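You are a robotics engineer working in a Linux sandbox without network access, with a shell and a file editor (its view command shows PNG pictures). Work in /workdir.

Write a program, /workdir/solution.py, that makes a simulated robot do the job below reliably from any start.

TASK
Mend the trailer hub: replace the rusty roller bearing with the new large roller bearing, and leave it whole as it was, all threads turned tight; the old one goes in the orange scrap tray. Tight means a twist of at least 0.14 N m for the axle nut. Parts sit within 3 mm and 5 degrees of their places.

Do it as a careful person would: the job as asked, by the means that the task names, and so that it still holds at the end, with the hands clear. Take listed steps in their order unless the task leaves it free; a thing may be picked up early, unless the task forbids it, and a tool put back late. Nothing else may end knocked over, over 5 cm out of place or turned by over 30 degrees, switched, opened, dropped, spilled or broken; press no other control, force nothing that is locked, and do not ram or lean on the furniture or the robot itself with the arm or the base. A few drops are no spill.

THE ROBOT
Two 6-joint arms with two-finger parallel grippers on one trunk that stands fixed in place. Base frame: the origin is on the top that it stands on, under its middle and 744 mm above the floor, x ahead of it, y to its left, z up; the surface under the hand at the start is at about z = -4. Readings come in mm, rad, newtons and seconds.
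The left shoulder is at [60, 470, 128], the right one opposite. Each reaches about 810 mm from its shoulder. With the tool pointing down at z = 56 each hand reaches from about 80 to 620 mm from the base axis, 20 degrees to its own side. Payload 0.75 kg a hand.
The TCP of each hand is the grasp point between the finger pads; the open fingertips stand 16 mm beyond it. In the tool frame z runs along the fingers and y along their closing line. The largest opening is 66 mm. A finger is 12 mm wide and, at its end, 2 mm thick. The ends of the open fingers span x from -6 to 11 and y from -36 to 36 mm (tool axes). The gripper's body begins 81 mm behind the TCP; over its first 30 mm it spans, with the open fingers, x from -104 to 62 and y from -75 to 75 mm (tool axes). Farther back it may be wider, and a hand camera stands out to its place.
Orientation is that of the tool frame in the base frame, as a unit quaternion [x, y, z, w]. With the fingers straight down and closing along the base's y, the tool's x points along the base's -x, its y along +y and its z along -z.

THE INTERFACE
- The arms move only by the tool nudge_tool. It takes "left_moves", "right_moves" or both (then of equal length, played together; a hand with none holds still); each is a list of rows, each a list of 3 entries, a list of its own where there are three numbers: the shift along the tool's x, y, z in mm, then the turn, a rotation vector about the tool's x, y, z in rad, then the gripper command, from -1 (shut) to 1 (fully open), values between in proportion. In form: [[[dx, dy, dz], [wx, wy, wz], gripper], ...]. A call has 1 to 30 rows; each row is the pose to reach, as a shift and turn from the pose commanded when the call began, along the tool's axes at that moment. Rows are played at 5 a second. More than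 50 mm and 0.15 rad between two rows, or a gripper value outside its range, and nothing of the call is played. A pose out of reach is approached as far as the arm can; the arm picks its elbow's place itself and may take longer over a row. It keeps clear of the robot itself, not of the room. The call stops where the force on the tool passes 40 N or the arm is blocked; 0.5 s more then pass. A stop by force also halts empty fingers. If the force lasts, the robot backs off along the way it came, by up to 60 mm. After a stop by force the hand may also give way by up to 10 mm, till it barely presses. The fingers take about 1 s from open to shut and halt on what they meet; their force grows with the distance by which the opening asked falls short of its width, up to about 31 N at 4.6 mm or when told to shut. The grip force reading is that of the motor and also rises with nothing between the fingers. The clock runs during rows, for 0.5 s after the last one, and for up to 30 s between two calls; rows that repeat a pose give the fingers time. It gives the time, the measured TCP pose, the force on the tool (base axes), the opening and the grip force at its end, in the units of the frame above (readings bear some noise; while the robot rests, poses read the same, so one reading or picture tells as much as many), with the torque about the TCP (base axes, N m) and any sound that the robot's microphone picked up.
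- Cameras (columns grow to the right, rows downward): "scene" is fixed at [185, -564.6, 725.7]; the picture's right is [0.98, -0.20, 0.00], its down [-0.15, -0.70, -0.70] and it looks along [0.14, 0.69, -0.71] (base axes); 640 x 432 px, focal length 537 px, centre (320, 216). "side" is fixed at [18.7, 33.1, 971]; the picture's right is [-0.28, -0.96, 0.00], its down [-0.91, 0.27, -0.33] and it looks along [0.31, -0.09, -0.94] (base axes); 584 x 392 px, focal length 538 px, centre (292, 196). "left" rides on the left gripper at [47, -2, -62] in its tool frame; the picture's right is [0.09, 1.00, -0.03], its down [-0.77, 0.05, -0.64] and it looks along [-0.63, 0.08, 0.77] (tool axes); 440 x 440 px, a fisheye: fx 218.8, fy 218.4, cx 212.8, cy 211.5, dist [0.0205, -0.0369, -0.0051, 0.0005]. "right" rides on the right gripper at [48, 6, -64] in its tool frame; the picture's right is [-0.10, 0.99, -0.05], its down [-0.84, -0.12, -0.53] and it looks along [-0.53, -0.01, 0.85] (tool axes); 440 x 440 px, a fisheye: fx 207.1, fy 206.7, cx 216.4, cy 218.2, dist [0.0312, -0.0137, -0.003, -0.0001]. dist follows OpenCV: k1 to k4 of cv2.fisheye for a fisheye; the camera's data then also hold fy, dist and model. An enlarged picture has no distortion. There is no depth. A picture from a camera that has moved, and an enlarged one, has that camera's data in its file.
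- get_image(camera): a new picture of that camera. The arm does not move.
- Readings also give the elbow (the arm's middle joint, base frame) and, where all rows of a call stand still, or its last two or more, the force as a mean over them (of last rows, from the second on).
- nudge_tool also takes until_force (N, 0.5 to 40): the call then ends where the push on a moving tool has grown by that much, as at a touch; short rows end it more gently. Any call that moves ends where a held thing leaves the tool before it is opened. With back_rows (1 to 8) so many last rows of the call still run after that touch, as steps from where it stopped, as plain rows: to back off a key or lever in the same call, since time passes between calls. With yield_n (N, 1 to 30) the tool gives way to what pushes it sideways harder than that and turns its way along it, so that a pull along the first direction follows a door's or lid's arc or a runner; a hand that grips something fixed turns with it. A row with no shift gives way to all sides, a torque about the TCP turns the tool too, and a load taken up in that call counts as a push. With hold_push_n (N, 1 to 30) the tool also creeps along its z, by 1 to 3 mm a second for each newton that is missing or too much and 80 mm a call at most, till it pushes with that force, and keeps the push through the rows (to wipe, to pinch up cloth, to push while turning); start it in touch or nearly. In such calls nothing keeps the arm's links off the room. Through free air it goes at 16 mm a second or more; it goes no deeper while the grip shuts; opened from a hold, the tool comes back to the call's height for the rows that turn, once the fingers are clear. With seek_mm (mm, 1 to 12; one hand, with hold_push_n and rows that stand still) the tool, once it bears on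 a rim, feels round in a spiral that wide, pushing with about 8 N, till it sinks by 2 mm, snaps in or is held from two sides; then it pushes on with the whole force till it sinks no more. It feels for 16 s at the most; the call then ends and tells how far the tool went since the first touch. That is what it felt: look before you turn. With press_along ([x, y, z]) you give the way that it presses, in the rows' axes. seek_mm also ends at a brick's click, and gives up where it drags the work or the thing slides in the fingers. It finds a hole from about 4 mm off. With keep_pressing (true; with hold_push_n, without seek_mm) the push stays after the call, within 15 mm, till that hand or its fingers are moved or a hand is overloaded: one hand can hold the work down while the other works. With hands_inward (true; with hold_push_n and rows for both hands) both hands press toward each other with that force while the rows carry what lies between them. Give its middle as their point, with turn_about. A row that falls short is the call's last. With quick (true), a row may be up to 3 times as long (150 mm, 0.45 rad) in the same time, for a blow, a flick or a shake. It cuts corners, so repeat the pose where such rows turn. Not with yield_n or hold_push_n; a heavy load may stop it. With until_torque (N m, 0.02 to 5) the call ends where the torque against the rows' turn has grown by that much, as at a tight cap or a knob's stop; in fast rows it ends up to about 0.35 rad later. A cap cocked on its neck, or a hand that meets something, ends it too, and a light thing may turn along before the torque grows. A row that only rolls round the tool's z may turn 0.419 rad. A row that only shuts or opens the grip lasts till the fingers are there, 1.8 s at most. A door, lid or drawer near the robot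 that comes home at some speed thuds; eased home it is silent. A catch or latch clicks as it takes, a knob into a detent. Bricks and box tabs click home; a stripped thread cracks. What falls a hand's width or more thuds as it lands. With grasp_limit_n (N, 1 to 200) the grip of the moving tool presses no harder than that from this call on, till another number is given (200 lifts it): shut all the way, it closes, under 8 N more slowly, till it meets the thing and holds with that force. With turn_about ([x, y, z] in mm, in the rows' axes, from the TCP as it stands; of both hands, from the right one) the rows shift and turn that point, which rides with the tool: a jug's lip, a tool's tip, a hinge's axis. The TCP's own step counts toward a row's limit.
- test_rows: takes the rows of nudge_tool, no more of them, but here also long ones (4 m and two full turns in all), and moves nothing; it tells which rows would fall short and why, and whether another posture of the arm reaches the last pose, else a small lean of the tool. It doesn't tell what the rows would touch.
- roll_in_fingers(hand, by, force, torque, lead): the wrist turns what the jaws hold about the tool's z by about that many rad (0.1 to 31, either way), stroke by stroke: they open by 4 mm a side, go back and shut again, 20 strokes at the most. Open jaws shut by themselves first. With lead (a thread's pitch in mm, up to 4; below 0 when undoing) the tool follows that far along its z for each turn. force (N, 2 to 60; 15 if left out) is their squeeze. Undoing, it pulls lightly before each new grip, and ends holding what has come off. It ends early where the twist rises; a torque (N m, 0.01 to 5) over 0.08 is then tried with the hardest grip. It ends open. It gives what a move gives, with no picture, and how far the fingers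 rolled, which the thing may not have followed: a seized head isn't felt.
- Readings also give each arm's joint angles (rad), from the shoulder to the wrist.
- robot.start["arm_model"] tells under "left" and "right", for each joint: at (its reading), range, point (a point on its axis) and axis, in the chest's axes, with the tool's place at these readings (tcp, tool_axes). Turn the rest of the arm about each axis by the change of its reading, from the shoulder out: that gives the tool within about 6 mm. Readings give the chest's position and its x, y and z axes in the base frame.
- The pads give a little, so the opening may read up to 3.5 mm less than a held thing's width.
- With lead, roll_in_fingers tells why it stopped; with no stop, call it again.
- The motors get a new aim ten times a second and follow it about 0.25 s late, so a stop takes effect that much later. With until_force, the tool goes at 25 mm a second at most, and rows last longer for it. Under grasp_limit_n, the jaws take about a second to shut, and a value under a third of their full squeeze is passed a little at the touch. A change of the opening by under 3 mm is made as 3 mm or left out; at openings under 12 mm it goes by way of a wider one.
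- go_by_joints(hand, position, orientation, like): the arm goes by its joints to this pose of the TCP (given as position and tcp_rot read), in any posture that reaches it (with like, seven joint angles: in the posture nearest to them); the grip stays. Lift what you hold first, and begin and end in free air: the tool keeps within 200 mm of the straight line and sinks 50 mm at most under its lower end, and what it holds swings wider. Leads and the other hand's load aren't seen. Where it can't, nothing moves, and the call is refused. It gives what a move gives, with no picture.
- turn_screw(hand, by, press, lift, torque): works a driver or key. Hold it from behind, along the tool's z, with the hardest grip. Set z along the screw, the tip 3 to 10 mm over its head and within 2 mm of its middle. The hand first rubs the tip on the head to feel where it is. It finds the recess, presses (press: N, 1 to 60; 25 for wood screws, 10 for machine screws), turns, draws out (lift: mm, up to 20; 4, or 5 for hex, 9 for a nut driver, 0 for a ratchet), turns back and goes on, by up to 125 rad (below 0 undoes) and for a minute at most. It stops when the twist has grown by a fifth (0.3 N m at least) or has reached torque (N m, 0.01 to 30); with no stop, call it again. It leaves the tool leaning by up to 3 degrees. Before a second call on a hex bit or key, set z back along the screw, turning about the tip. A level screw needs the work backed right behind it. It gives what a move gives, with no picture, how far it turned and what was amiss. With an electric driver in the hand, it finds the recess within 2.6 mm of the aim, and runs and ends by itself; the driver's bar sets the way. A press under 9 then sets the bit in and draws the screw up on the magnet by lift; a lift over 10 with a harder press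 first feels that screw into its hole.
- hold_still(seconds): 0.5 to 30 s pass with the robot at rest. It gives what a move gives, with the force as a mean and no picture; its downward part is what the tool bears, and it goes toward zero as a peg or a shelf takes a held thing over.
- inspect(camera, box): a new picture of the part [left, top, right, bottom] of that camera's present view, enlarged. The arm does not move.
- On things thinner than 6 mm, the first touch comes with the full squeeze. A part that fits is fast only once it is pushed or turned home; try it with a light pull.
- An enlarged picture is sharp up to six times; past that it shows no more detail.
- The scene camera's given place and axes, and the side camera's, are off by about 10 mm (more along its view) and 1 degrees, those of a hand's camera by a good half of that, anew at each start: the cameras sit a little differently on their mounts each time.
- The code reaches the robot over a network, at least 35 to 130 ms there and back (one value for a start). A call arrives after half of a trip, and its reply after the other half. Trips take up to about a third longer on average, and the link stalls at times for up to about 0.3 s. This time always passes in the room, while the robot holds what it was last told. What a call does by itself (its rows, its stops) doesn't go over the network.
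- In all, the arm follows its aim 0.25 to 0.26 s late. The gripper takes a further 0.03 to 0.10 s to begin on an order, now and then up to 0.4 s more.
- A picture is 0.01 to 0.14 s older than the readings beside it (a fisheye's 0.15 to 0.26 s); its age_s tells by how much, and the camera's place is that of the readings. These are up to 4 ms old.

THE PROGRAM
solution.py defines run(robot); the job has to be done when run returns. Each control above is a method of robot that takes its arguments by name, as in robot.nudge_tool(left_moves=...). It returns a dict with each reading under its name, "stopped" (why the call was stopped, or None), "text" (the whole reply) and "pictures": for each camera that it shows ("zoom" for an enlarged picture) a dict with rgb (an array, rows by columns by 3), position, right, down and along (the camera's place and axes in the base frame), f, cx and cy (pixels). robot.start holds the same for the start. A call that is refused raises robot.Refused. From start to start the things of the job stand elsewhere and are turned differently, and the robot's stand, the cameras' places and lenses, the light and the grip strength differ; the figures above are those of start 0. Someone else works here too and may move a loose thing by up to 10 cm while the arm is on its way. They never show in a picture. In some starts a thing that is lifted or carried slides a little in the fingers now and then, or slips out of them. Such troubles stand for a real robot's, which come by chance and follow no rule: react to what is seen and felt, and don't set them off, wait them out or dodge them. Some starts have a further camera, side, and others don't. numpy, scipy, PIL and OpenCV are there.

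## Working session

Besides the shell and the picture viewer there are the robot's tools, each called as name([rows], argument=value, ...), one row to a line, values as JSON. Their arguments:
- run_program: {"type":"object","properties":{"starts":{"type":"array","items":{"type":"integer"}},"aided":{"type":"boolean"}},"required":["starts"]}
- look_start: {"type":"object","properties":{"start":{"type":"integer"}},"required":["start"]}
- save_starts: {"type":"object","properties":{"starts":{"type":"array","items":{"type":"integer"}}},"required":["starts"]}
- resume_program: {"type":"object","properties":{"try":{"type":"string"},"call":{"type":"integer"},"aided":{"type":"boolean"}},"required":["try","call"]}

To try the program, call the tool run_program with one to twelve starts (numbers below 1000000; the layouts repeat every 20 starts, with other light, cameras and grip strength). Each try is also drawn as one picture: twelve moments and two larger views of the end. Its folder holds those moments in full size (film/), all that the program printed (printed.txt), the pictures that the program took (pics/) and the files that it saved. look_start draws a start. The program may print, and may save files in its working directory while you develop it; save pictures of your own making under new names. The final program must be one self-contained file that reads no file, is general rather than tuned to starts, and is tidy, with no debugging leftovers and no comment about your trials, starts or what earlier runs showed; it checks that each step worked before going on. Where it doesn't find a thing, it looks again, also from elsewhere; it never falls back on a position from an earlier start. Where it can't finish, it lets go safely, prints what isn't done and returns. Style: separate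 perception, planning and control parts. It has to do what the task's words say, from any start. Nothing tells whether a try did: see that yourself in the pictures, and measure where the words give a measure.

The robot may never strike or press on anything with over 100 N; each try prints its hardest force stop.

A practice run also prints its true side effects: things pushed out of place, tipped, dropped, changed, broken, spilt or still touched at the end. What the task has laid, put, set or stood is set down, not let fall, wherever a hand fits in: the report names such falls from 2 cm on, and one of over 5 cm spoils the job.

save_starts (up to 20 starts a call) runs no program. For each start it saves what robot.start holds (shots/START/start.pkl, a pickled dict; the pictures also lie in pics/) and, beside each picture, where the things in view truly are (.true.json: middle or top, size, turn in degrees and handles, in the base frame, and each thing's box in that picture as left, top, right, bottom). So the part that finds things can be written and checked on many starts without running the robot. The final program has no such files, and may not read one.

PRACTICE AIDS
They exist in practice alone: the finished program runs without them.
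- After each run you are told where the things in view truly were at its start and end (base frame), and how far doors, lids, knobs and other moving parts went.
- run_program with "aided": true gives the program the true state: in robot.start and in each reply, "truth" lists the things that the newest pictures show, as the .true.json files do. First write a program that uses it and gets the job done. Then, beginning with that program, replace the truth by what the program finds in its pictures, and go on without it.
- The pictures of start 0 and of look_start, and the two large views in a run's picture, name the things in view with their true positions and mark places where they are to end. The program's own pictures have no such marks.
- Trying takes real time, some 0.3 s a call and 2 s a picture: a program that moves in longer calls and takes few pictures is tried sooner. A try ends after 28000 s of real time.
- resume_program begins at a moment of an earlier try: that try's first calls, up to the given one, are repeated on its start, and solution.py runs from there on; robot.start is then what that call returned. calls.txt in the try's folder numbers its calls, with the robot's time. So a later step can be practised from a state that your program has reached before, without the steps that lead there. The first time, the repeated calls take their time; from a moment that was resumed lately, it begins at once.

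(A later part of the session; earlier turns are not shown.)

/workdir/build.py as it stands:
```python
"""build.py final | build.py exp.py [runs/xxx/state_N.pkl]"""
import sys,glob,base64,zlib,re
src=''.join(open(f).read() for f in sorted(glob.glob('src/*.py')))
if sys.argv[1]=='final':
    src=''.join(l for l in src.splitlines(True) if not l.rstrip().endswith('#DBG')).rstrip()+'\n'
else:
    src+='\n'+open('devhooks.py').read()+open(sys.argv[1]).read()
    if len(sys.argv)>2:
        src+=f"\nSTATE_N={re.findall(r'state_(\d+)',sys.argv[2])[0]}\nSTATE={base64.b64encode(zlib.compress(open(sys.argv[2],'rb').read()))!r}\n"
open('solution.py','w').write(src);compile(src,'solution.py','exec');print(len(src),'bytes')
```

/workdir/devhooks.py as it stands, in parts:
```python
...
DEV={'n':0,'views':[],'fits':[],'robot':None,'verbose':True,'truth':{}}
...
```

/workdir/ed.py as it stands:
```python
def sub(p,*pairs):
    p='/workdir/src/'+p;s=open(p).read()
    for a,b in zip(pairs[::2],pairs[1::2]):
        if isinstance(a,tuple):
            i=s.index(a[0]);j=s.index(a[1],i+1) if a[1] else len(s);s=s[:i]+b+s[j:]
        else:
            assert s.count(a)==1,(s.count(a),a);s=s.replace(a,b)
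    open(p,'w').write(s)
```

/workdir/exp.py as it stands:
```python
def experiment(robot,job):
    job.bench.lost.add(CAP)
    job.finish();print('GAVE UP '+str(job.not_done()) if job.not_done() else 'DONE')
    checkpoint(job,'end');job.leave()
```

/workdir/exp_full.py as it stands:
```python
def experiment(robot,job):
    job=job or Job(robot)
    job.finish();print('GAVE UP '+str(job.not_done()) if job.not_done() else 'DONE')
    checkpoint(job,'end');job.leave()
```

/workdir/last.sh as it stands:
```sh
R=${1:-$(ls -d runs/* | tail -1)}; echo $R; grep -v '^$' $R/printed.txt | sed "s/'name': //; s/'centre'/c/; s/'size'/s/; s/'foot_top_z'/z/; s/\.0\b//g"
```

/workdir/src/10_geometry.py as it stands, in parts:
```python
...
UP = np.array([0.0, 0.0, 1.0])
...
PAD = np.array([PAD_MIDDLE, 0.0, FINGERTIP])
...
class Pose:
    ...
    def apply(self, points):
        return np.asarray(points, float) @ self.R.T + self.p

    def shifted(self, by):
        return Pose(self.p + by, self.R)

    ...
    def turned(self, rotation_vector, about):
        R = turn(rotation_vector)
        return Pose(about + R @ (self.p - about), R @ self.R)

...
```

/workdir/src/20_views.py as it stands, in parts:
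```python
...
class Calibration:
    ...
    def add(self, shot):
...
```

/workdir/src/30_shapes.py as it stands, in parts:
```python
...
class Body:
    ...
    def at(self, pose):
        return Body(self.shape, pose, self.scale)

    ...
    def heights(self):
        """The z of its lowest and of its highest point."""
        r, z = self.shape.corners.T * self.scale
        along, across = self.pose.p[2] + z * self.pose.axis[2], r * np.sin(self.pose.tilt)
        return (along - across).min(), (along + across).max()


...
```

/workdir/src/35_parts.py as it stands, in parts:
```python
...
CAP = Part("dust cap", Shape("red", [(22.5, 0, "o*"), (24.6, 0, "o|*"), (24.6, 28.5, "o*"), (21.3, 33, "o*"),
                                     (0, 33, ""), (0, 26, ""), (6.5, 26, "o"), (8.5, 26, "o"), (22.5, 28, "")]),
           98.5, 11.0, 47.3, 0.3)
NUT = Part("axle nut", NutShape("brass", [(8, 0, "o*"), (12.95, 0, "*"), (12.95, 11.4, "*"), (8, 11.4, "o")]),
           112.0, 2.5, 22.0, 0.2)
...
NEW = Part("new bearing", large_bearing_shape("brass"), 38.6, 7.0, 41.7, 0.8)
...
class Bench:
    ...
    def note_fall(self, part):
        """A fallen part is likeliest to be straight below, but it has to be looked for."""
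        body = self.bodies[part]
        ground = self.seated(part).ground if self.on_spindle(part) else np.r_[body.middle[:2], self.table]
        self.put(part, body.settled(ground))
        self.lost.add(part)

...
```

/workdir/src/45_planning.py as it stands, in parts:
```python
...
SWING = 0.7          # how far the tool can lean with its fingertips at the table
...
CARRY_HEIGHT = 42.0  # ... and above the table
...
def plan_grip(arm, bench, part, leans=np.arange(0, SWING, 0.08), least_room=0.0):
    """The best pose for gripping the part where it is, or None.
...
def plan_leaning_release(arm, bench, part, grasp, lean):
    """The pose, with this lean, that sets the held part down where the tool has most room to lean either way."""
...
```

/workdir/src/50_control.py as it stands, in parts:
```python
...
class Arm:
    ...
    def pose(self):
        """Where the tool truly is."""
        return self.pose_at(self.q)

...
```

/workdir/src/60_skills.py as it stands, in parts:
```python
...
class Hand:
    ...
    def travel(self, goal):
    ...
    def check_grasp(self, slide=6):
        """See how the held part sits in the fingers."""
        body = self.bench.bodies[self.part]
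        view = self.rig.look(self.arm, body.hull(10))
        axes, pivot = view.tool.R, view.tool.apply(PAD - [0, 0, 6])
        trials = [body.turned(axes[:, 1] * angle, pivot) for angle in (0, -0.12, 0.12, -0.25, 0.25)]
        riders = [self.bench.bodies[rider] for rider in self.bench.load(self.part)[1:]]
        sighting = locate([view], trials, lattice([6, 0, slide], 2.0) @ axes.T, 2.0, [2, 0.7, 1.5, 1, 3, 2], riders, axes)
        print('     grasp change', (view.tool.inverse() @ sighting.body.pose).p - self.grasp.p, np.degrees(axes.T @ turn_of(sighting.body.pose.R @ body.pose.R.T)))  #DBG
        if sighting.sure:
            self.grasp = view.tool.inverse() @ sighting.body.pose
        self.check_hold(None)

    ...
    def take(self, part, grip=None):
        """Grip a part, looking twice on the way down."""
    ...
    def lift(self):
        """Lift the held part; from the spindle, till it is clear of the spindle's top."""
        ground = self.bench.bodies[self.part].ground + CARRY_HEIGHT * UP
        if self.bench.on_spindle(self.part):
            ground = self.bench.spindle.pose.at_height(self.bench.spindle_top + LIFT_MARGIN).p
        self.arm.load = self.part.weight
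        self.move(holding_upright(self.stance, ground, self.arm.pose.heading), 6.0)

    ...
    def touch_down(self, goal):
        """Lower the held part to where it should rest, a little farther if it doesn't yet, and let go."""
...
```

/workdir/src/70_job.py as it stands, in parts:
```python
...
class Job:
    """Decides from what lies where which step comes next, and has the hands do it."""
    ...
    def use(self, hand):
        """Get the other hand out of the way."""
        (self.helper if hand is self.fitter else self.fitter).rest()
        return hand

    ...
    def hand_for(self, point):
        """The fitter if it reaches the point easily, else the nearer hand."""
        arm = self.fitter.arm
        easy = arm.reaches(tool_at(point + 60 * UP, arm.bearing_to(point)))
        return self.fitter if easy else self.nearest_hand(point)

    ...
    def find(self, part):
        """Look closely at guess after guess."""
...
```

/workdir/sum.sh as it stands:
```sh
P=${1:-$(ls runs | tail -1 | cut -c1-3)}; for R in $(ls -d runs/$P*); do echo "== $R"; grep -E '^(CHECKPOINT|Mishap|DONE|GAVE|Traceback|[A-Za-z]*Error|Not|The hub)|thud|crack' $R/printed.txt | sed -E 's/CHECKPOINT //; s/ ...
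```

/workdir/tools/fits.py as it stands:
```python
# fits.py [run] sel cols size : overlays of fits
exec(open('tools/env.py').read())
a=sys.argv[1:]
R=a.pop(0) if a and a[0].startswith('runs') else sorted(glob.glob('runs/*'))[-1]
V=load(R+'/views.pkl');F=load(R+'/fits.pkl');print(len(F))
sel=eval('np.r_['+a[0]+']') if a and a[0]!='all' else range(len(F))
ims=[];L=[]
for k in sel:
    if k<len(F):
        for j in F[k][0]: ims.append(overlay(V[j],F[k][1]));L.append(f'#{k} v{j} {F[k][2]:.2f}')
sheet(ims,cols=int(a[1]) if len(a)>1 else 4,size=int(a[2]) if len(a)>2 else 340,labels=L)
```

resume_program(try="057_start20", call=675, aided=true)

```text
start 20: the program ran to its end; ended at 1377 s after 111 calls; force stops 0; side effects: none; picture: runs/058_start20/film.png
truly, at the start (base frame, mm): large roller bearing middle [280.0, -205.0, 4.0], turned 168.0 degrees; trailer hub middle [348.0, -7.0, 67.0], turned -84.0 degrees; dust cap middle [348.0, -7.0, 114.0], turned -84.0 degrees; scrap top [368.0, 259.0, 0.0], turned -74.0 degrees; orange scrap tray middle [368.0, 259.0, 10.0], turned -74.0 degrees; orange blade fuse middle [319.0, -362.0, 19.0], turned -135.0 degrees; green blade fuse middle [349.0, -392.0, 19.0], turned -135.0 degrees; green blade fuse middle [278.0, -404.0, 19.0], turned -135.0 degrees; trailer hub leaflet middle [585.0, 35.0, 127.0], turned -82.0 degrees; orange blade fuse middle [379.0, -421.0, 19.0], turned -135.0 degrees; yellow blade fuse middle [308.0, -434.0, 19.0], turned -135.0 degrees; fuse stand middle [343.0, -428.0, 5.0], turned -135.0 degrees; blue blade fuse middle [409.0, -451.0, 19.0], turned -135.0 degrees; red blade fuse middle [338.0, -463.0, 19.0], turned -135.0 degrees; yellow blade fuse middle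 [367.0, -493.0, 19.0], turned -135.0 degrees
truly, at the end (base frame, mm): large roller bearing middle [347.0, -7.0, 43.0], turned 141.0 degrees; trailer hub middle [347.0, -8.0, 67.0], turned -84.0 degrees; dust cap middle [348.0, -7.0, 114.0], turned -18.0 degrees; rusty roller bearing middle [369.0, 257.0, 8.0], turned -34.0 degrees; scrap top [368.0, 259.0, 0.0], turned -74.0 degrees; green blade fuse middle [278.0, -404.0, 19.0], turned -135.0 degrees; orange blade fuse middle [319.0, -362.0, 19.0], turned -135.0 degrees; yellow blade fuse middle [308.0, -434.0, 19.0], turned -135.0 degrees; green blade fuse middle [349.0, -392.0, 19.0], turned -135.0 degrees; red blade fuse middle [338.0, -463.0, 19.0], turned -135.0 degrees; orange blade fuse middle [379.0, -421.0, 19.0], turned -135.0 degrees; fuse stand middle [343.0, -428.0, 5.0], turned -135.0 degrees; yellow blade fuse middle [367.0, -493.0, 19.0], turned -135.0 degrees; blue blade fuse middle [409.0, -451.0, 19.0], turned -135.0 degrees; orange scrap tray middle [368.0, 259.0, 10.0], turned -74.0 degrees
```

```bash
cd /workdir && bash sum.sh 058; bash last.sh runs/058_start20 | grep -v "lag\|trim" | cut -c1-150 | head -90 | grep -v "nu[0-9] .*w=6[56]"
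```

```text
== runs/058_start20
675 find cap;683 turn_up cap;704 find cap;710 turn_up cap;731 find cap;737 + cap;780 check_tray rusty;DONE;785 end;
runs/058_start20
CHECKPOINT 675 find dust cap
  [677] 1199 r nu16 tip=[ 409.8 -248.8  140.3] ax=[-0.2 -0.2] y=-0.65 F=[6 4 2] Tz=0.04 w=65.5 
   TRUTH large [347,-7] z[35,52] y141 t0 | hub [347,-8] z[40,95] y-84 t0 | cap [449,-255] z[-4,30] y180 t180 | tray [368,259] z[-4,25] y-74 t0
  [681] 1204 r nu11 tip=[ 432.7 -286.7   95.9] ax=[0.1 0.2] y=0.65 F=[-4 -1  0] Tz=0.03 w=65.5 
   SEE#0 dust cap c=[ 448.7 -252.7] z=-2.3 h=-36 t=0.5 d=[-0.1 -0.2  0.2] sup=0.81 paint=1.00  1.5s
   SEE#1 dust cap c=[ 451.9 -251.8] z=-13.4 h=17 t=89.7 d=[  3.1   0.7 -11. ] sup=0.30 paint=0.89 UNSURE 1.8s
   SEE#2 dust cap c=[ 448.7 -252.7] z=-6.9 h=-148 t=179.5 d=[-0.1 -0.2 -4.4] sup=0.96 paint=0.99  0.3s
CHECKPOINT 683 turn_up dust cap
  [684] 1213 r nu15 tip=[ 447.9 -253.3   66.7] ax=[ 35.1 -10.6] y=-0.82 F=[-3 -4  0] Tz=0.08 w=65.5 
   SEE#3 dust cap c=[ 449.  -252.3] z=-7.2 h=-145 t=179.4 d=[ 0.3  0.4 -0.2] sup=0.85 paint=0.98  0.1s
   SEE#4 dust cap c=[ 449.3 -252.6] z=-7.1 h=-144 t=179.4 d=[ 0.3 -0.4  0.1] sup=0.97 paint=0.94  0.1s
  [693] 1222 r nu2 tip=[ 449.5 -253.2    5.9] ax=[ 35.4 -10.2] y=-0.81 F=[0 2 3] Tz=-0.14 w=48 
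  [694] 1225 r nu10 tip=[ 448.6 -252.7   48.1] ax=[ 35.9 -10.2] y=-0.81 F=[ 1 -1 -4] Tz=0.16 w=48 
  [695] 1230 r nu17 tip=[ 188.3 -213.4   59.9] ax=[-36.3  -4.3] y=-0.95 F=[-3 -3  0] Tz=-0.02 w=48 
  [696] 1231 r nu3 tip=[ 187.4 -213.5   53.8] ax=[-36.9  -4.3] y=-0.96 F=[0 0 2] Tz=0.08 w=48 
  [697] 1232 r nu5 tip=[ 187.1 -212.9   38.6] ax=[-36.8  -4.4] y=-0.96 F=[1 1 2] Tz=0.04 w=48 
  [698] 1234 r nu5 tip=[ 186.9 -212.7   22.4] ax=[-36.8  -4.5] y=-0.96 F=[1 0 2] Tz=0.08 w=48 
  [699] 1235 r nu4 tip=[ 186.7 -213.    21. ] ax=[-37.   -4.3] y=-0.96 F=[ 0 -4 12] Tz=0.09 w=48 
  [700] 1237 r nu4 tip=[ 186.8 -213.    21. ] ax=[-37.   -4.2] y=-0.96 F=[ 1 -1 16] Tz=0.14 w=48 
  [701] 1238 r nu5 tip=[ 186.6 -212.8   21.1] ax=[-37.1  -4. ] y=-0.97 F=[ 1 -2 22] Tz=0.11 w=48 
  [702] 1239 r nu2 tip=[ 186.7 -212.6   21. ] ax=[-37.1  -3.9] y=-0.97 F=[1 2 5] Tz=0.05 w=48 
CHECKPOINT 704 find dust cap
  [705] 1247 r nu19 tip=[ 144.3 -234.3   82.5] ax=[-0.2 -0.3] y=-0.68 F=[3 4 1] Tz=-0.01 w=66 
   TRUTH cap [198,-214] z[-12,54] y-83 t90
  [708] 1251 r nu11 tip=[ 182.7 -252.    83. ] ax=[0.2 0.1] y=0.68 F=[2 4 0] Tz=0.04 w=66 
   SEE#5 dust cap c=[ 204.1 -210.6] z=-7.5 h=2 t=19.3 d=[13.3  1.7  7.5] sup=0.27 paint=0.93 UNSURE 1.5s
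   SEE#6 dust cap c=[ 196.9 -213.1] z=-4 h=8 t=89.6 d=[ 6.2 -0.8  3.7] sup=0.54 paint=0.96  1.7s
   SEE#7 dust cap c=[ 204.2 -211.3] z=-4.1 h=175 t=178.2 d=[13.4  0.9  4.1] sup=0.14 paint=0.83 UNSURE 0.3s
CHECKPOINT 710 turn_up dust cap
  [711] 1260 r nu17 tip=[ 196.2 -213.4   86.4] ax=[36.4  5.5] y=-0.96 F=[ 0 -5 -1] Tz=0.09 w=66 
   SEE#8 dust cap c=[ 197.2 -212.2] z=-4.8 h=8 t=90.3 d=[ 0.3  0.9 -0.8] sup=0.86 paint=0.99  0.1s
   SEE#9 dust cap c=[ 197.6 -212.3] z=-5.1 h=7 t=90.2 d=[ 0.4 -0.1 -0.3] sup=0.94 paint=0.99  0.1s
  [723] 1272 r nu2 tip=[ 197.5 -212.1   16.5] ax=[36.8  4.4] y=-0.98 F=[ 0 -4  3] Tz=0.05 w=48.7 
  [724] 1275 r nu10 tip=[ 197.6 -212.4   59.3] ax=[36.8  4.4] y=-0.99 F=[ 0  0 -5] Tz=0.15 w=48.7 
  [725] 1280 r nu22 tip=[ 187.7 -212.3   53.7] ax=[-36.5  -4.2] y=-0.95 F=[-4 -4  0] Tz=-0.01 w=48.7 
  [726] 1282 r nu6 tip=[ 187.6 -213.2   33.2] ax=[-36.7  -4.2] y=-0.96 F=[1 1 1] Tz=0.06 w=48.7 
  [727] 1284 r nu5 tip=[ 187.7 -212.7   16.9] ax=[-36.7  -4.2] y=-0.96 F=[0 1 2] Tz=0.07 w=48.7 
  [728] 1285 r nu4 tip=[ 187.5 -212.2   13.5] ax=[-36.7  -4. ] y=-0.96 F=[2 1 8] Tz=0.07 w=48.8 
  [729] 1286 r nu2 tip=[ 187.7 -212.    13.4] ax=[-36.7  -3.9] y=-0.96 F=[0 0 2] Tz=0.03 w=48.8 
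CHECKPOINT 731 find dust cap
  [732] 1293 r nu17 tip=[ 156.3 -231.8   97.2] ax=[ 0.1 -0.1] y=-0.68 F=[3 4 0] Tz=0.03 w=65.8 
   TRUTH cap [192,-213] z[-4,30] y-14 t0
  [735] 1298 r nu11 tip=[ 196.5 -250.1   96.7] ax=[-0.1  0.2] y=0.67 F=[-2 -4 -2] Tz=0.01 w=65.8 
   SEE#10 dust cap c=[ 191.9 -211.7] z=-4.9 h=-12 t=0.8 d=[ 0.5 -0.   3.1] sup=0.91 paint=0.99  1.4s
   SEE#11 dust cap c=[ 197.  -207.6] z=-20.3 h=48 t=90.9 d=[  5.6   4.  -12.6] sup=0.24 paint=0.89 UNSURE 1.6s
   SEE#12 dust cap c=[ 191.8 -211.7] z=-9.3 h=-172 t=179.6 d=[ 0.5 -0.1 -1.6] sup=0.37 paint=0.98 UNSURE 0.3s
CHECKPOINT 737 put_on dust cap
   SEE#13 dust cap c=[ 191.8 -211.3] z=-5.5 h=-9 t=0.7 d=[-0.   0.3 -0.7] sup=0.86 paint=1.00  0.1s
   SEE#14 dust cap c=[ 192.1 -211.3] z=-5.6 h=-9 t=0.6 d=[ 0.2  0.  -0.2] sup=0.90 paint=1.00  0.1s
  [747] 1314 r nu2 tip=[ 192.  -211.4    4.9] ax=[-0.2  0. ] y=-0.00 F=[ 0 -1  4] Tz=0.01 w=48 
  [748] 1316 r nu9 tip=[ 192.6 -211.1   47. ] ax=[0.1 0.3] y=-0.00 F=[ 0 -1 -4] Tz=-0.02 w=48 
  [749] 1319 r nu7 tip=[ 192.3 -211.3  142.6] ax=[0.2 0.1] y=-0.00 F=[ 2  0 -4] Tz=-0.04 w=48 
  [750] 1325 r nu30 tip=[347.   -6.3 144.3] ax=[0.  0.6] y=0.00 F=[ -7 -10  -4] Tz=0.03 w=48 
   TRUTH small [347,-7] z[88,106] y-83 t0 | washer [347,-7] z[106,111] y-83 t0 | cap [346,-8] z[137,172] y-18 t1
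   SEE#15 dust cap c=[346.5  -6.1] z=133.8 h=-14 t=0.4 d=[-0.5  0.1 -0. ] sup=0.79 paint=1.00  0.1s
     grasp change [ 0.3  0.4 -0.1] [-0.2 -0.2  0. ]
  [753] 1328 r nu3 tip=[349.9  -4.2 140.8] ax=[0.5 0.6] y=0.00 F=[ -6 -10  -4] Tz=0.03 w=48 
  [756] 1331 r nu5 tip=[347.6  -6.  125. ] ax=[0.5 0.1] y=0.00 F=[ 7 11  3] Tz=0.03 w=48 
  [758] 1333 r nu5 tip=[349.   -5.8 114.8] ax=[0.4 0.5] y=0.00 F=[ 6 10  2] Tz=0.02 w=48 
  [763] 1338 r nu5 tip=[348.1  -5.  105.8] ax=[0.7 0.4] y=0.00 F=[ 7 10  3] Tz=0.03 w=48 
  [764] 1339 r nu2 tip=[347.9  -5.1 105.5] ax=[0.7 0.4] y=0.00 F=[2 3 7] Tz=-0.03 w=48 
  [766] 1342 r nu2 tip=[348.1  -5.4 104.2] ax=[0.7 0.5] y=0.00 F=[ 7 12 19] Tz=-0.01 w=48 {'heard': 'snap'}
  [768] 1345 r nu2 tip=[348.3  -5.3 104.2] ax=[0.6 0.6] y=0.00 F=[2 3 6] Tz=0.07 w=48 
  [772] 1352 r nu10 tip=[361.  -32.1 149.8] ax=[0.1 0. ] y=1.04 F=[ 6 10  4] Tz=0.03 w=66 
   TRUTH cap [348,-7] z[97,131] y-18 t0
  [775] 1356 r nu10 tip=[331.7 -29.9 149.2] ax=[0.1 0.1] y=0.00 F=[6 9 2] Tz=0.02 w=66 
  [778] 1360 r nu10 tip=[318.8  -5.7 148.5] ax=[-0.1 -0.2] y=-1.04 F=[-1 -2  1] Tz=0 w=66 
```

```bash
cd /workdir && python3 tools/fits.py runs/058_start20 6,8,9 4 340
```

```text
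18
```

View /workdir/view/a.png

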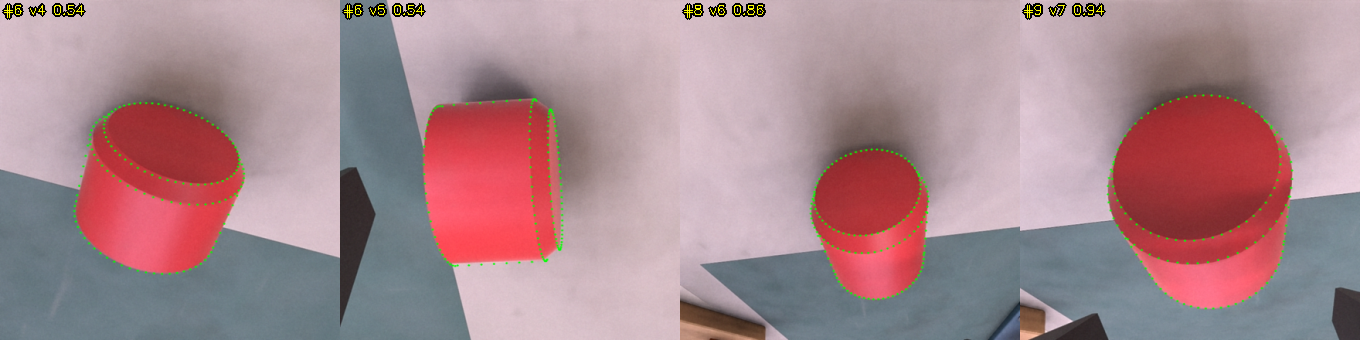

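```bash
cd /workdir && cat > /tmp/e.py <<'E'
from ed import sub
sub('60_skills.py',
'''            body = self.bench.bodies[self.part]
            if body.heights()[0] < body.at(goal @ self.grasp).heights()[0] + 1.0:
                break
''','''            if self.arm.pose.apply(PAD)[2] < goal.apply(PAD)[2] + 1.0 or self.arm.force[2] > 8:
                break
''')
E
PYTHONPATH=. python3 /tmp/e.py
cat > exp_flip.py <<'E'
TIPPED=set()
def tip(job,part):
    b=job.bench
    for _ in range(2):
        body=b.bodies[part];hand=job.use(job.hand_for(body.middle))
        b.bodies[part]=body.turned(body.pose.R[:,1]*np.pi)
        grip=plan_grip(hand.arm,b,part,(SWING,-SWING),12.0);b.bodies[part]=body
        hand.take(part,grip);hand.lift()
        goal=plan_leaning_release(hand.arm,b,part,hand.grasp,-grip.lean if grip else hand.arm.pose.lean)
        hand.travel(goal.shifted(CARRY_HEIGHT*UP));hand.touch_down(goal);b.note_fall(part)
        if grip: return print('Mishap: INJECT tip',part.name)
        job.find(part)
_put_on=Job.put_on
def put_on(s,part):
    if part in (NEW,NUT,CAP) and part not in TIPPED:
        TIPPED.add(part);tip(s,part)
        if part is NEW or (part is CAP and DEV['n']%2):
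            s.find(part);tip(s,part)
        body=s.bench.bodies[part];s.bench.bodies[part]=body.at(Pose(body.ground+[25,30,0]))
        return
    _put_on(s,part)
Job.put_on=put_on
E
cat exp_flip.py exp_full.py > exp.py; python3 build.py exp.py; grep -h -A1 "y=2.6[12] .*w=2[12]\.\?[0-9]* *$" runs/057_start6[1-4]/printed.txt | grep -A1 "nu[5-9] " | cut -c1-130 | head -30
```

```text
103277 bytes
  [141] 275 l nu5 tip=[373.9 105.7 116.4] ax=[ 0.2 -0.3] y=2.61 F=[ 4 -4  1] Tz=-0.07 w=21.9 
  [142] 277 l nu2 tip=[374.2 105.1 116. ] ax=[ 0.2 -0.5] y=2.61 F=[ 3 -4  2] Tz=0.01 w=48.0 
--
  [434] 740 l nu7 tip=[374.  106.  122.3] ax=[-0.1 -0.5] y=2.62 F=[ 0 -1 15] Tz=0.04 w=21.9 
  [435] 747 l nu30 tip=[373.9 106.9 121. ] ax=[0.2 0.1] y=-1.31 F=[ 6 -6  2] Tz=0.04 w=21.6 
--
  [503] 859 r nu6 tip=[325.1 -59.7 123. ] ax=[0.6 0.4] y=2.61 F=[ 0  0 17] Tz=0.0 w=21.6 
  [504] 865 r nu30 tip=[322.9 -60.  121.9] ax=[-0.3  0.1] y=-1.32 F=[4 6 2] Tz=0.02 w=21.6 
--
  [153] 310 r nu8 tip=[341.3 -76.2 119.3] ax=[0.1 0.3] y=2.61 F=[ 6 10  2] Tz=-0.06 w=22.7 
  [154] 311 r nu2 tip=[341.  -76.7 119.5] ax=[-0.   0.2] y=2.62 F=[ 1  2 -2] Tz=0.01 w=48.6 
--
  [446] 799 r nu7 tip=[341.2 -76.2 128.1] ax=[0.2 0. ] y=2.62 F=[ 2  1 14] Tz=0.01 w=22.7 
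  [447] 806 r nu30 tip=[340.6 -76.3 126.8] ax=[0.2 0.1] y=-1.31 F=[3 5 0] Tz=0.04 w=22.3 
--
  [506] 841 l nu8 tip=[337.7  25.7 123.7] ax=[-0.4 -0.5] y=2.62 F=[ 4 -6  2] Tz=0.01 w=21.4 
  [507] 849 l nu30 tip=[337.9  26.1 122.6] ax=[ 0.1 -0.1] y=-1.31 F=[ 5 -7  3] Tz=0.04 w=21.4 
```

run_program(starts=[80,81,84,85,86,87], aided=true)

```text
start 80: the program ran to its end; ended at 2936 s after 1598 calls; force stops 0; side effects: none; picture: runs/059_start80/film.png
truly, at the start (base frame, mm): large roller bearing middle [280.0, -205.0, 4.0], turned 168.0 degrees; trailer hub middle [348.0, -7.0, 67.0], turned -84.0 degrees; dust cap middle [348.0, -7.0, 114.0], turned -84.0 degrees; scrap top [368.0, 259.0, 0.0], turned -74.0 degrees; orange scrap tray middle [368.0, 259.0, 10.0], turned -74.0 degrees; trailer hub leaflet middle [585.0, 34.0, 127.0], turned -82.0 degrees; orange blade fuse middle [319.0, -362.0, 19.0], turned -135.0 degrees; green blade fuse middle [349.0, -392.0, 19.0], turned -135.0 degrees; green blade fuse middle [278.0, -404.0, 19.0], turned -135.0 degrees; yellow blade fuse middle [307.0, -434.0, 19.0], turned -135.0 degrees; orange blade fuse middle [379.0, -421.0, 19.0], turned -135.0 degrees; fuse stand middle [343.0, -428.0, 5.0], turned -135.0 degrees
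truly, at the end (base frame, mm):

start 81: the program ran to its end; ended at 1115 s after 592 calls; force stops 0; side effects: none; picture: runs/059_start81/film.png
truly, at the start (base frame, mm): large roller bearing middle [334.0, -152.0, 4.0], turned 0.0 degrees; trailer hub middle [372.0, 106.0, 66.0], turned -97.0 degrees; dust cap middle [372.0, 106.0, 111.0], turned -97.0 degrees; scrap top [409.0, 323.0, 0.0], turned -84.0 degrees; orange scrap tray middle [409.0, 323.0, 10.0], turned -84.0 degrees; orange blade fuse middle [199.0, -275.0, 21.0], turned -110.0 degrees; green blade fuse middle [241.0, -290.0, 21.0], turned -110.0 degrees; orange blade fuse middle [283.0, -305.0, 21.0], turned -110.0 degrees; blue blade fuse middle [325.0, -320.0, 21.0], turned -110.0 degrees; trailer hub leaflet middle [591.0, 67.0, 125.0], turned -96.0 degrees; fuse stand middle [251.0, -327.0, 6.0], turned -110.0 degrees; green blade fuse middle [178.0, -334.0, 21.0], turned -110.0 degrees; yellow blade fuse middle [220.0, -349.0, 21.0], turned -110.0 degrees; red blade fuse middle [262.0, -364.0, 21.0], turned -110.0 degrees; yellow blade fuse middle [304.0, -379.0, 21.0], turned -110.0 degrees
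truly, at the end (base frame, mm): large roller bearing middle [380.0, -152.0, 4.0], turned -44.0 degrees; trailer hub middle [166.0, 128.0, 23.0], turned -97.0 degrees; small roller bearing middle [166.0, 129.0, 51.0], turned -98.0 degrees; axle washer middle [165.0, 129.0, 62.0], turned -98.0 degrees; axle nut middle [189.0, 9.0, 2.0], turned -74.0 degrees; dust cap middle [285.0, 225.0, 13.0], turned -42.0 degrees; rusty roller bearing middle [409.0, 324.0, 8.0], turned -70.0 degrees; scrap top [409.0, 323.0, 0.0], turned -84.0 degrees; red blade fuse middle [262.0, -364.0, 21.0], turned -110.0 degrees; yellow blade fuse middle [220.0, -349.0, 21.0], turned -110.0 degrees; yellow blade fuse middle [304.0, -379.0, 21.0], turned -110.0 degrees; orange blade fuse middle [283.0, -305.0, 21.0], turned -110.0 degrees; green blade fuse middle [241.0, -290.0, 21.0], turned -110.0 degrees; green blade fuse middle [178.0, -334.0, 21.0], turned -110.0 degrees; blue blade fuse middle [325.0, -320.0, 21.0], turned -110.0 degrees; fuse stand middle [251.0, -327.0, 6.0], turned -110.0 degrees

start 84: the program ran to its end; ended at 1365 s after 817 calls; force stops 1, the hardest at 43 N; side effects: none; picture: runs/059_start84/film.png
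truly, at the start (base frame, mm): large roller bearing middle [408.0, -185.0, 8.0], turned 11.0 degrees; trailer hub middle [332.0, 28.0, 68.0], turned -91.0 degrees; dust cap middle [332.0, 28.0, 113.0], turned -91.0 degrees; scrap top [380.0, 231.0, 4.0], turned -91.0 degrees; orange blade fuse middle [252.0, -303.0, 26.0], turned -107.0 degrees; green blade fuse middle [296.0, -317.0, 26.0], turned -107.0 degrees; trailer hub leaflet middle [550.0, -51.0, 130.0], turned -89.0 degrees; orange blade fuse middle [340.0, -330.0, 26.0], turned -107.0 degrees; blue blade fuse middle [385.0, -344.0, 26.0], turned -107.0 degrees; orange scrap tray middle [380.0, 231.0, 15.0], turned -91.0 degrees; fuse stand middle [309.0, -355.0, 10.0], turned -107.0 degrees; green blade fuse middle [233.0, -366.0, 26.0], turned -107.0 degrees; yellow blade fuse middle [277.0, -379.0, 26.0], turned -107.0 degrees; red blade fuse middle [322.0, -393.0, 26.0], turned -107.0 degrees; yellow blade fuse middle [366.0, -406.0, 26.0], turned -107.0 degrees
truly, at the end (base frame, mm): large roller bearing middle [332.0, 28.0, 45.0], turned -73.0 degrees; trailer hub middle [332.0, 28.0, 68.0], turned -91.0 degrees; dust cap middle [332.0, 28.0, 113.0], turned -19.0 degrees; rusty roller bearing middle [382.0, 230.0, 12.0], turned -53.0 degrees; scrap top [380.0, 231.0, 4.0], turned -91.0 degrees; green blade fuse middle [233.0, -366.0, 26.0], turned -107.0 degrees; yellow blade fuse middle [277.0, -379.0, 26.0], turned -107.0 degrees; orange blade fuse middle [252.0, -303.0, 26.0], turned -107.0 degrees; green blade fuse middle [296.0, -317.0, 26.0], turned -107.0 degrees; red blade fuse middle [322.0, -393.0, 26.0], turned -107.0 degrees; orange blade fuse middle [340.0, -330.0, 26.0],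 turned -107.0 degrees; fuse stand middle [309.0, -355.0, 10.0], turned -107.0 degrees; yellow blade fuse middle [366.0, -406.0, 26.0], turned -107.0 degrees; blue blade fuse middle [385.0, -344.0, 26.0], turned -107.0 degrees; orange scrap tray middle [380.0, 231.0, 15.0], turned -91.0 degrees; fuse block leaflet middle [551.0, -592.0, 130.0], turned -81.0 degrees

start 85: the program ran to its end; ended at 1453 s after 898 calls; force stops 0; side effects: none; picture: runs/059_start85/film.png
truly, at the start (base frame, mm): large roller bearing middle [241.0, -108.0, 6.0], turned 22.0 degrees; trailer hub middle [341.0, -11.0, 69.0], turned -87.0 degrees; dust cap middle [341.0, -11.0, 116.0], turned -87.0 degrees; scrap top [327.0, 224.0, 2.0], turned -55.0 degrees; orange scrap tray middle [327.0, 224.0, 12.0], turned -55.0 degrees; trailer hub leaflet middle [576.0, 71.0, 121.0], turned -80.0 degrees; orange blade fuse middle [265.0, -361.0, 21.0], turned -132.0 degrees; green blade fuse middle [296.0, -389.0, 21.0], turned -132.0 degrees; green blade fuse middle [226.0, -405.0, 21.0], turned -132.0 degrees; orange blade fuse middle [327.0, -417.0, 21.0], turned -132.0 degrees; yellow blade fuse middle [257.0, -433.0, 21.0], turned -132.0 degrees; fuse stand middle [292.0, -425.0, 7.0], turned -132.0 degrees; blue blade fuse middle [358.0, -444.0, 21.0], turned -132.0 degrees; red blade fuse middle [288.0, -460.0, 21.0], turned -132.0 degrees
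truly, at the end (base frame, mm): large roller bearing middle [341.0, -11.0, 45.0], turned 176.0 degrees; trailer hub middle [341.0, -12.0, 69.0], turned -89.0 degrees; dust cap middle [341.0, -11.0, 116.0], turned -14.0 degrees; rusty roller bearing middle [328.0, 225.0, 10.0], turned -79.0 degrees; scrap top [327.0, 224.0, 2.0], turned -55.0 degrees; orange blade fuse middle [265.0, -361.0, 21.0], turned -132.0 degrees; green blade fuse middle [226.0, -405.0, 21.0], turned -132.0 degrees; green blade fuse middle [296.0, -389.0, 21.0], turned -132.0 degrees; yellow blade fuse middle [257.0, -433.0, 21.0], turned -132.0 degrees; orange blade fuse middle [327.0, -417.0, 21.0], turned -132.0 degrees; red blade fuse middle [288.0, -460.0, 21.0], turned -132.0 degrees; fuse stand middle [292.0, -425.0, 7.0], turned -132.0 degrees; blue blade fuse middle [358.0, -444.0, 21.0], turned -132.0 degrees; yellow blade fuse middle [319.0, -488.0, 21.0], turned -132.0 degrees; orange scrap tray middle [327.0, 224.0, 12.0], turned -55.0 degrees

start 86: the program ran to its end; ended at 939 s after 580 calls; force stops 5, the hardest at 54 N; side effects: none; picture: runs/059_start86/film.png
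truly, at the start (base frame, mm): large roller bearing middle [417.0, -128.0, 6.0], turned 87.0 degrees; trailer hub middle [369.0, 106.0, 65.0], turned -97.0 degrees; dust cap middle [369.0, 106.0, 109.0], turned -97.0 degrees; scrap top [349.0, 326.0, 1.0], turned -112.0 degrees; orange scrap tray middle [349.0, 326.0, 12.0], turned -112.0 degrees; orange blade fuse middle [271.0, -303.0, 22.0], turned -93.0 degrees; blue blade fuse middle [315.0, -305.0, 22.0], turned -93.0 degrees; green blade fuse middle [227.0, -300.0, 22.0], turned -93.0 degrees; orange blade fuse middle [183.0, -298.0, 22.0], turned -93.0 degrees; trailer hub leaflet middle [622.0, 126.0, 127.0], turned -98.0 degrees; fuse stand middle [248.0, -333.0, 8.0], turned -93.0 degrees; red blade fuse middle [268.0, -365.0, 22.0], turned -93.0 degrees; yellow blade fuse middle [312.0, -367.0, 22.0], turned -93.0 degrees; yellow blade fuse middle [224.0, -363.0, 22.0], turned -93.0 degrees; green blade fuse middle [180.0, -361.0, 22.0], turned -93.0 degrees
truly, at the end (base frame, mm): large roller bearing middle [83.0, -190.0, 6.0], turned 69.0 degrees; trailer hub middle [162.0, 135.0, 24.0], turned -97.0 degrees; small roller bearing middle [162.0, 135.0, 51.0], turned -97.0 degrees; axle washer middle [162.0, 135.0, 62.0], turned -97.0 degrees; axle nut middle [268.0, 187.0, 3.0], turned -106.0 degrees; dust cap middle [176.0, 6.0, 14.0], turned -70.0 degrees; rusty roller bearing middle [349.0, 327.0, 9.0], turned -73.0 degrees; scrap top [349.0, 326.0, 1.0], turned -112.0 degrees; red blade fuse middle [268.0, -365.0, 22.0], turned -93.0 degrees; yellow blade fuse middle [224.0, -363.0, 22.0], turned -93.0 degrees; yellow blade fuse middle [312.0, -367.0, 22.0], turned -93.0 degrees; orange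 blade fuse middle [271.0, -303.0, 22.0], turned -93.0 degrees; green blade fuse middle [227.0, -300.0, 22.0], turned -93.0 degrees; green blade fuse middle [180.0, -361.0, 22.0], turned -93.0 degrees; blue blade fuse middle [315.0, -305.0, 22.0], turned -93.0 degrees; orange blade fuse middle [183.0, -298.0, 22.0], turned -93.0 degrees

start 87: the program ran to its end; ended at 1439 s after 805 calls; force stops 1, the hardest at 45 N; side effects: none; picture: runs/059_start87/film.png
truly, at the start (base frame, mm): large roller bearing middle [245.0, -210.0, 5.0], turned 31.0 degrees; trailer hub middle [329.0, -68.0, 66.0], turned -88.0 degrees; dust cap middle [329.0, -68.0, 111.0], turned -88.0 degrees; scrap top [300.0, 138.0, 1.0], turned -68.0 degrees; orange scrap tray middle [300.0, 138.0, 12.0], turned -68.0 degrees; trailer hub leaflet middle [530.0, -129.0, 127.0], turned -89.0 degrees; blue blade fuse middle [350.0, -506.0, 21.0], turned -84.0 degrees; orange blade fuse middle [308.0, -510.0, 21.0], turned -84.0 degrees; green blade fuse middle [266.0, -515.0, 21.0], turned -84.0 degrees; orange blade fuse middle [224.0, -520.0, 21.0], turned -84.0 degrees; fuse stand middle [290.0, -542.0, 7.0], turned -84.0 degrees
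truly, at the end (base frame, mm):
```

```bash
cd /workdir && bash sum.sh 059 | sed -E 's/^[0-9]+ find new;.*- rusty;//' | cut -c1-1100
```

```text
== runs/059_start80
330 + new;!INJECT tip new;!new slipped;405 find new;452 turn_up new;476 find new;!left hand was stopped: a row fell short.;647 find new;!new is not to be found.;884 find new;!new is not to be found.;1124 find new;!new is not to be found.;1361 find new;!new is not to be found.;GAVE UP ['the new is not fitted', 'the hub is not fitted', 'the small bearing is not fitte;1597 end;
== runs/059_start81
292 + new;!INJECT tip new;!INJECT tip new;353 find new;371 turn_up new;395 find new;413 turn_up new;442 find new;460 turn_up new;484 find new;490 turn_up new;512 find new;530 turn_up new;551 find new;569 turn_up new;GAVE UP ['the new is not fitted', 'the hub is not fitted', 'the small bearing is not fitte;591 end;
== runs/059_start84
276 + new;!new gone;280 find new;298 + new;369 + hub;442 + nut;!INJECT tip nut;499 find nut;517 turn_up nut;540 find nut;546 + nut;690 + cap;!INJECT tip cap;712 find cap;730 turn_up cap;751 find cap;757 + cap;812 check_tray rusty;DONE;816 end;
== runs/059_start85
321 + new;!there is no room to turn the new over.;336 free_hand new;353 + new;395 + hub;475 + nut;!INJECT tip nut;495 find nut;513 turn_up nut;533 find nut;539 + nut;716 + cap;!INJECT tip cap;!INJECT tip cap;764 find cap;782 turn_up cap;803 find cap;809 turn_up cap;834 find cap;840 + cap;892 check_tray rusty;DONE;897 end;
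== runs/059_start86
284 + new;!INJECT tip new;!INJECT tip new;357 find new;375 turn_up new;!fingers missed the new.;397 find new;407 turn_up new;!new slipped;431 find new;440 turn_up new;468 find new;486 turn_up new;!fingers missed the new.;508 find new;518 turn_up new;!fingers missed the new.;540 find new;550 turn_up new;GAVE UP ['the new is not fitted', 'the hub is not fitted', 'the small bearing is not fitte;579 end;
== runs/059_start87
316 + new;!INJECT tip new;!INJECT tip new;381 find new;400 turn_up new;428 find new;434 + new;!fingers missed the new.;448 find new;468 turn_up new;492 find new;510 + new;!fingers missed the new.;521 find new;529 turn_up new;553 find new;!new is not to be found.;GAVE UP ['the new is not fitted', 'the hub is not fitted', 'the small bearing is not fitte;804 end;
```

```bash
cd /workdir && for s in 81 86; do echo == $s; bash last.sh runs/059_start$s | awk '/put_on new/{f=1} f' | grep -E "CHECKPOINT|TRUTH.*large|SEE|Mishap|stopped" | sed -E 's/ bearing//; s/ d=\[[^]]*\]//; s/ [0-9.]+s$//; s/\|.*//' | cut -c1-120 | head -52; done
```

```text
== 81
CHECKPOINT 292 put_on new
   SEE#31 new c=[ 335.5 -151.2] z=-3 h=4 t=0.3 sup=0.96 paint=0.97 
   SEE#32 new c=[ 335.1 -151. ] z=-2.9 h=4 t=0.2 sup=0.96 paint=0.90 
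Mishap: INJECT tip new
   TRUTH large [368,-141] z[-4,12] y-150 t180
   SEE#33 new c=[ 376.  -151.6] z=-26.9 h=0 t=38.9 sup=0.14 paint=0.34 UNSURE
   SEE#34 new c=[ 377.3 -152.8] z=-2.9 h=-28 t=89.4 sup=0.18 paint=0.24 UNSURE
   SEE#35 new c=[ 375.3 -150.4] z=-5.2 h=180 t=178.9 sup=0.17 paint=0.18 UNSURE
   SEE#36 new c=[ 370.9 -138.8] z=-7.5 h=-0 t=17.2 sup=0.54 paint=0.74 
   SEE#37 new c=[ 364.8 -144.8] z=-13.3 h=47 t=89.5 sup=0.25 paint=0.45 UNSURE
   SEE#38 new c=[ 369.9 -139.6] z=-4 h=178 t=178.3 sup=0.90 paint=0.88 
   SEE#39 new c=[ 370. -139.] z=-3.6 h=179 t=179.3 sup=0.87 paint=0.94 
   SEE#40 new c=[ 369.5 -139.1] z=-3.3 h=179 t=179.7 sup=0.94 paint=0.90 
Mishap: INJECT tip new
CHECKPOINT 353 find new
   TRUTH large [388,-144] z[-4,12] y85 t180
   SEE#41 new c=[ 404.1 -138.4] z=-26.8 h=11 t=41.1 sup=0.12 paint=0.26 UNSURE
   SEE#42 new c=[ 407.1 -145.7] z=-13.2 h=-1 t=89.1 sup=0.14 paint=0.38 UNSURE
   SEE#43 new c=[ 404.9 -144.4] z=-8.8 h=180 t=176.6 sup=0.13 paint=0.17 UNSURE
   SEE#44 new c=[ 391.2 -142.1] z=-7.8 h=-0 t=16 sup=0.55 paint=0.78 
   SEE#45 new c=[ 383.8 -145.6] z=-1.9 h=12 t=89.4 sup=0.22 paint=0.41 UNSURE
   SEE#46 new c=[ 389.8 -142.9] z=-3.7 h=180 t=177.9 sup=0.89 paint=0.91 
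CHECKPOINT 371 turn_up new
   SEE#47 new c=[ 389.1 -143.1] z=-3.5 h=180 t=179.3 sup=0.91 paint=0.94 
   SEE#48 new c=[ 389.1 -143. ] z=-3.4 h=-180 t=179.7 sup=0.93 paint=0.90 
CHECKPOINT 395 find new
   SEE#49 new c=[ 386.3 -156.8] z=2.8 h=-2 t=17.1 sup=0.23 paint=0.38 UNSURE
   SEE#50 new c=[ 387.5 -157.2] z=-13.3 h=179 t=93.9 sup=0.27 paint=0.28 UNSURE
   SEE#51 new c=[ 385.9 -156.9] z=9.6 h=180 t=178 sup=0.24 paint=0.35 UNSURE
   SEE#52 new c=[ 388.8 -144. ] z=-6.7 h=-3 t=16.7 sup=0.52 paint=0.71 
   SEE#53 new c=[ 383.7 -145.6] z=-11.3 h=14 t=90.9 sup=0.25 paint=0.49 UNSURE
   SEE#54 new c=[ 387.9 -144.7] z=-3.4 h=176 t=178.2 sup=0.90 paint=0.84 
CHECKPOINT 413 turn_up new
   SEE#55 new c=[ 387.8 -145. ] z=-3.5 h=176 t=179.3 sup=0.89 paint=0.93 
   SEE#56 new c=[ 387.4 -145.1] z=-3.2 h=176 t=179.8 sup=0.93 paint=0.87 
CHECKPOINT 442 find new
   SEE#57 new c=[ 381.8 -156.7] z=1.2 h=-1 t=19.2 sup=0.27 paint=0.40 UNSURE
   SEE#58 new c=[ 380.4 -158.5] z=-6.1 h=72 t=89.4 sup=0.25 paint=0.38 UNSURE
   SEE#59 new c=[ 382.3 -156.5] z=6.8 h=-177 t=177.7 sup=0.29 paint=0.38 UNSURE
   SEE#60 new c=[ 383.1 -147.2] z=-7.5 h=-2 t=17.4 sup=0.53 paint=0.70 
   SEE#61 new c=[ 376.1 -150.5] z=-3 h=12 t=90.2 sup=0.23 paint=0.40 UNSURE
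   SEE#62 new c=[ 382.  -148.1] z=-3.4 h=-179 t=178.5 sup=0.85 paint=0.83 
CHECKPOINT 460 turn_up new
   SEE#63 new c=[ 381.2 -148.2] z=-3.6 h=-179 t=179.4 sup=0.88 paint=0.92 
   SEE#64 new c=[ 381.4 -148.3] z=-3.2 h=-180 t=179.7 sup=0.93 paint=0.90 
CHECKPOINT 484 find new
   SEE#65 new c=[ 385.3 -158.5] z=3.4 h=2 t=2.6 sup=0.43 paint=0.48 
   SEE#66 new c=[ 385.9 -157.6] z=-9.3 h=75 t=89.9 sup=0.22 paint=0.42 UNSURE
   SEE#67 new c=[ 385.7 -153.7] z=-3.2 h=-180 t=178.1 sup=0.91 paint=0.74 
CHECKPOINT 490 turn_up new
   SEE#68 new c=[ 384.9 -153.8] z=-3.5 h=-180 t=179.4 sup=0.88 paint=0.95 
   SEE#69 new c=[ 384.8 -154. ] z=-3.2 h=-179 t=179.7 sup=0.94 paint=0.90 
== 86
CHECKPOINT 284 put_on new
   SEE#36 new c=[ 413.3 -126.1] z=-2.4 h=2 t=1 sup=0.93 paint=0.80 
   SEE#37 new c=[ 413.2 -125.4] z=-2.4 h=5 t=0.8 sup=0.96 paint=0.90 
Mishap: INJECT tip new
   TRUTH large [149,-173] z[-2,13] y177 t180
   SEE#38 new c=[ 120.5 -190.4] z=-7.6 h=6 t=40.8 sup=0.12 paint=0.15 UNSURE
   SEE#39 new c=[ 120.3 -183.4] z=9.6 h=15 t=91.6 sup=0.12 paint=0.27 UNSURE
   SEE#40 new c=[ 119.5 -184.9] z=-9.4 h=180 t=179.2 sup=0.05 paint=0.14 UNSURE
   SEE#41 new c=[ 145.9 -169.9] z=-5.4 h=-5 t=15.9 sup=0.60 paint=0.89 
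   SEE#42 new c=[ 145.9 -174.3] z=-10 h=179 t=90.9 sup=0.21 paint=0.58 UNSURE
   SEE#43 new c=[ 145.4 -171. ] z=-2.3 h=-176 t=177.6 sup=0.89 paint=0.95 
   SEE#44 new c=[ 145.6 -169.9] z=-1.8 h=-176 t=179.9 sup=0.88 paint=0.97 
   SEE#45 new c=[ 145.6 -169.9] z=-1.9 h=-176 t=179.6 sup=0.93 paint=0.98 
Mishap: INJECT tip new
CHECKPOINT 357 find new
   TRUTH large [80,-175] z[-2,13] y91 t180
   SEE#46 new c=[ 110.6 -159.5] z=-1 h=-1 t=18.2 sup=0.03 paint=0.14 UNSURE
   SEE#47 new c=[ 111.  -155.4] z=-15.4 h=-31 t=90.7 sup=0.02 paint=0.15 UNSURE
   SEE#48 new c=[ 110.4 -160.6] z=1.8 h=-180 t=177.7 sup=0.03 paint=0.17 UNSURE
   SEE#49 new c=[  75.1 -172.7] z=-4.8 h=-5 t=13.3 sup=0.57 paint=0.87 
   SEE#50 new c=[  73.5 -173.6] z=-3.6 h=-0 t=87.8 sup=0.22 paint=0.44 UNSURE
   SEE#51 new c=[  76.  -173.3] z=-2 h=-173 t=178 sup=0.88 paint=0.96 
CHECKPOINT 375 turn_up new
   SEE#52 new c=[  77.  -172.2] z=-2.1 h=-173 t=179.6 sup=0.89 paint=1.00 
   SEE#53 new c=[  77. -172.] z=-2 h=-171 t=179.6 sup=0.93 paint=1.00 
  [396] 693 r nu2 tip=[  79.2 -173.7    3. ] ax=[27.5 24.5] y=-0.80 F=[ 1 -3  6] Tz=0.08 w=44.6 {'stopped': 'the force o
Mishap: the fingers missed the new.
CHECKPOINT 397 find new
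   TRUTH large [82,-177] z[-2,13] y91 t180
   SEE#54 new c=[  77.2 -174.2] z=-4.4 h=-0 t=16.8 sup=0.57 paint=0.83 
   SEE#55 new c=[  77.4 -182.5] z=-10.9 h=-167 t=90 sup=0.25 paint=0.46 UNSURE
   SEE#56 new c=[  77.3 -175.1] z=-1.4 h=174 t=178.8 sup=0.89 paint=0.96 
CHECKPOINT 407 turn_up new
   SEE#57 new c=[  78.3 -174.1] z=-1.9 h=174 t=179.6 sup=0.89 paint=1.00 
   SEE#58 new c=[  78.4 -174. ] z=-1.9 h=176 t=179.6 sup=0.93 paint=1.00 
  [429] 735 r nu10 tip=[  78.5 -173.4   47. ] ax=[27.4 24.7] y=-0.81 F=[0 0 1] Tz=0.04 w=0 {'stopped': 'the held thing l
Mishap: the new slipped out of the fingers.
CHECKPOINT 431 find new
   TRUTH large [82,-177] z[-2,13] y85 t180
   SEE#59 new c=[  78.4 -174.2] z=-5.1 h=-1 t=15.9 sup=0.58 paint=0.87 
   SEE#60 new c=[  76.4 -179.3] z=-5.8 h=65 t=91.6 sup=0.22 paint=0.61 UNSURE
   SEE#61 new c=[  78.2 -175.1] z=-2.3 h=-174 t=178.2 sup=0.89 paint=0.99 
CHECKPOINT 440 turn_up new
   SEE#62 new c=[  79.1 -174.1] z=-2.3 h=-174 t=179.5 sup=0.89 paint=0.97 
   SEE#63 new c=[  79.3 -174. ] z=-2.2 h=-171 t=179.6 sup=0.94 paint=0.98 
  [455] 768 r nu1 tip=[  79.2 -173.5    3.3] ax=[27.3 24.4] y=-0.81 F=[0 0 0] Tz=0.01 w=58 {'stopped': 'the force on the
CHECKPOINT 468 find new
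   SEE#64 new c=[  88.  -185.7] z=-25.4 h=-1 t=37.8 sup=0.24 paint=0.54 UNSURE
   SEE#65 new c=[  89.6 -188.6] z=0.7 h=12 t=88.9 sup=0.17 paint=0.38 UNSURE
   SEE#66 new c=[  87.  -184.8] z=-13.9 h=-180 t=178.6 sup=0.17 paint=0.33 UNSURE
   SEE#67 new c=[  78.1 -188.3] z=-4.9 h=-2 t=15.9 sup=0.56 paint=0.85 
   SEE#68 new c=[  76.9 -194.5] z=1.5 h=3 t=89.6 sup=0.21 paint=0.51 UNSURE
```

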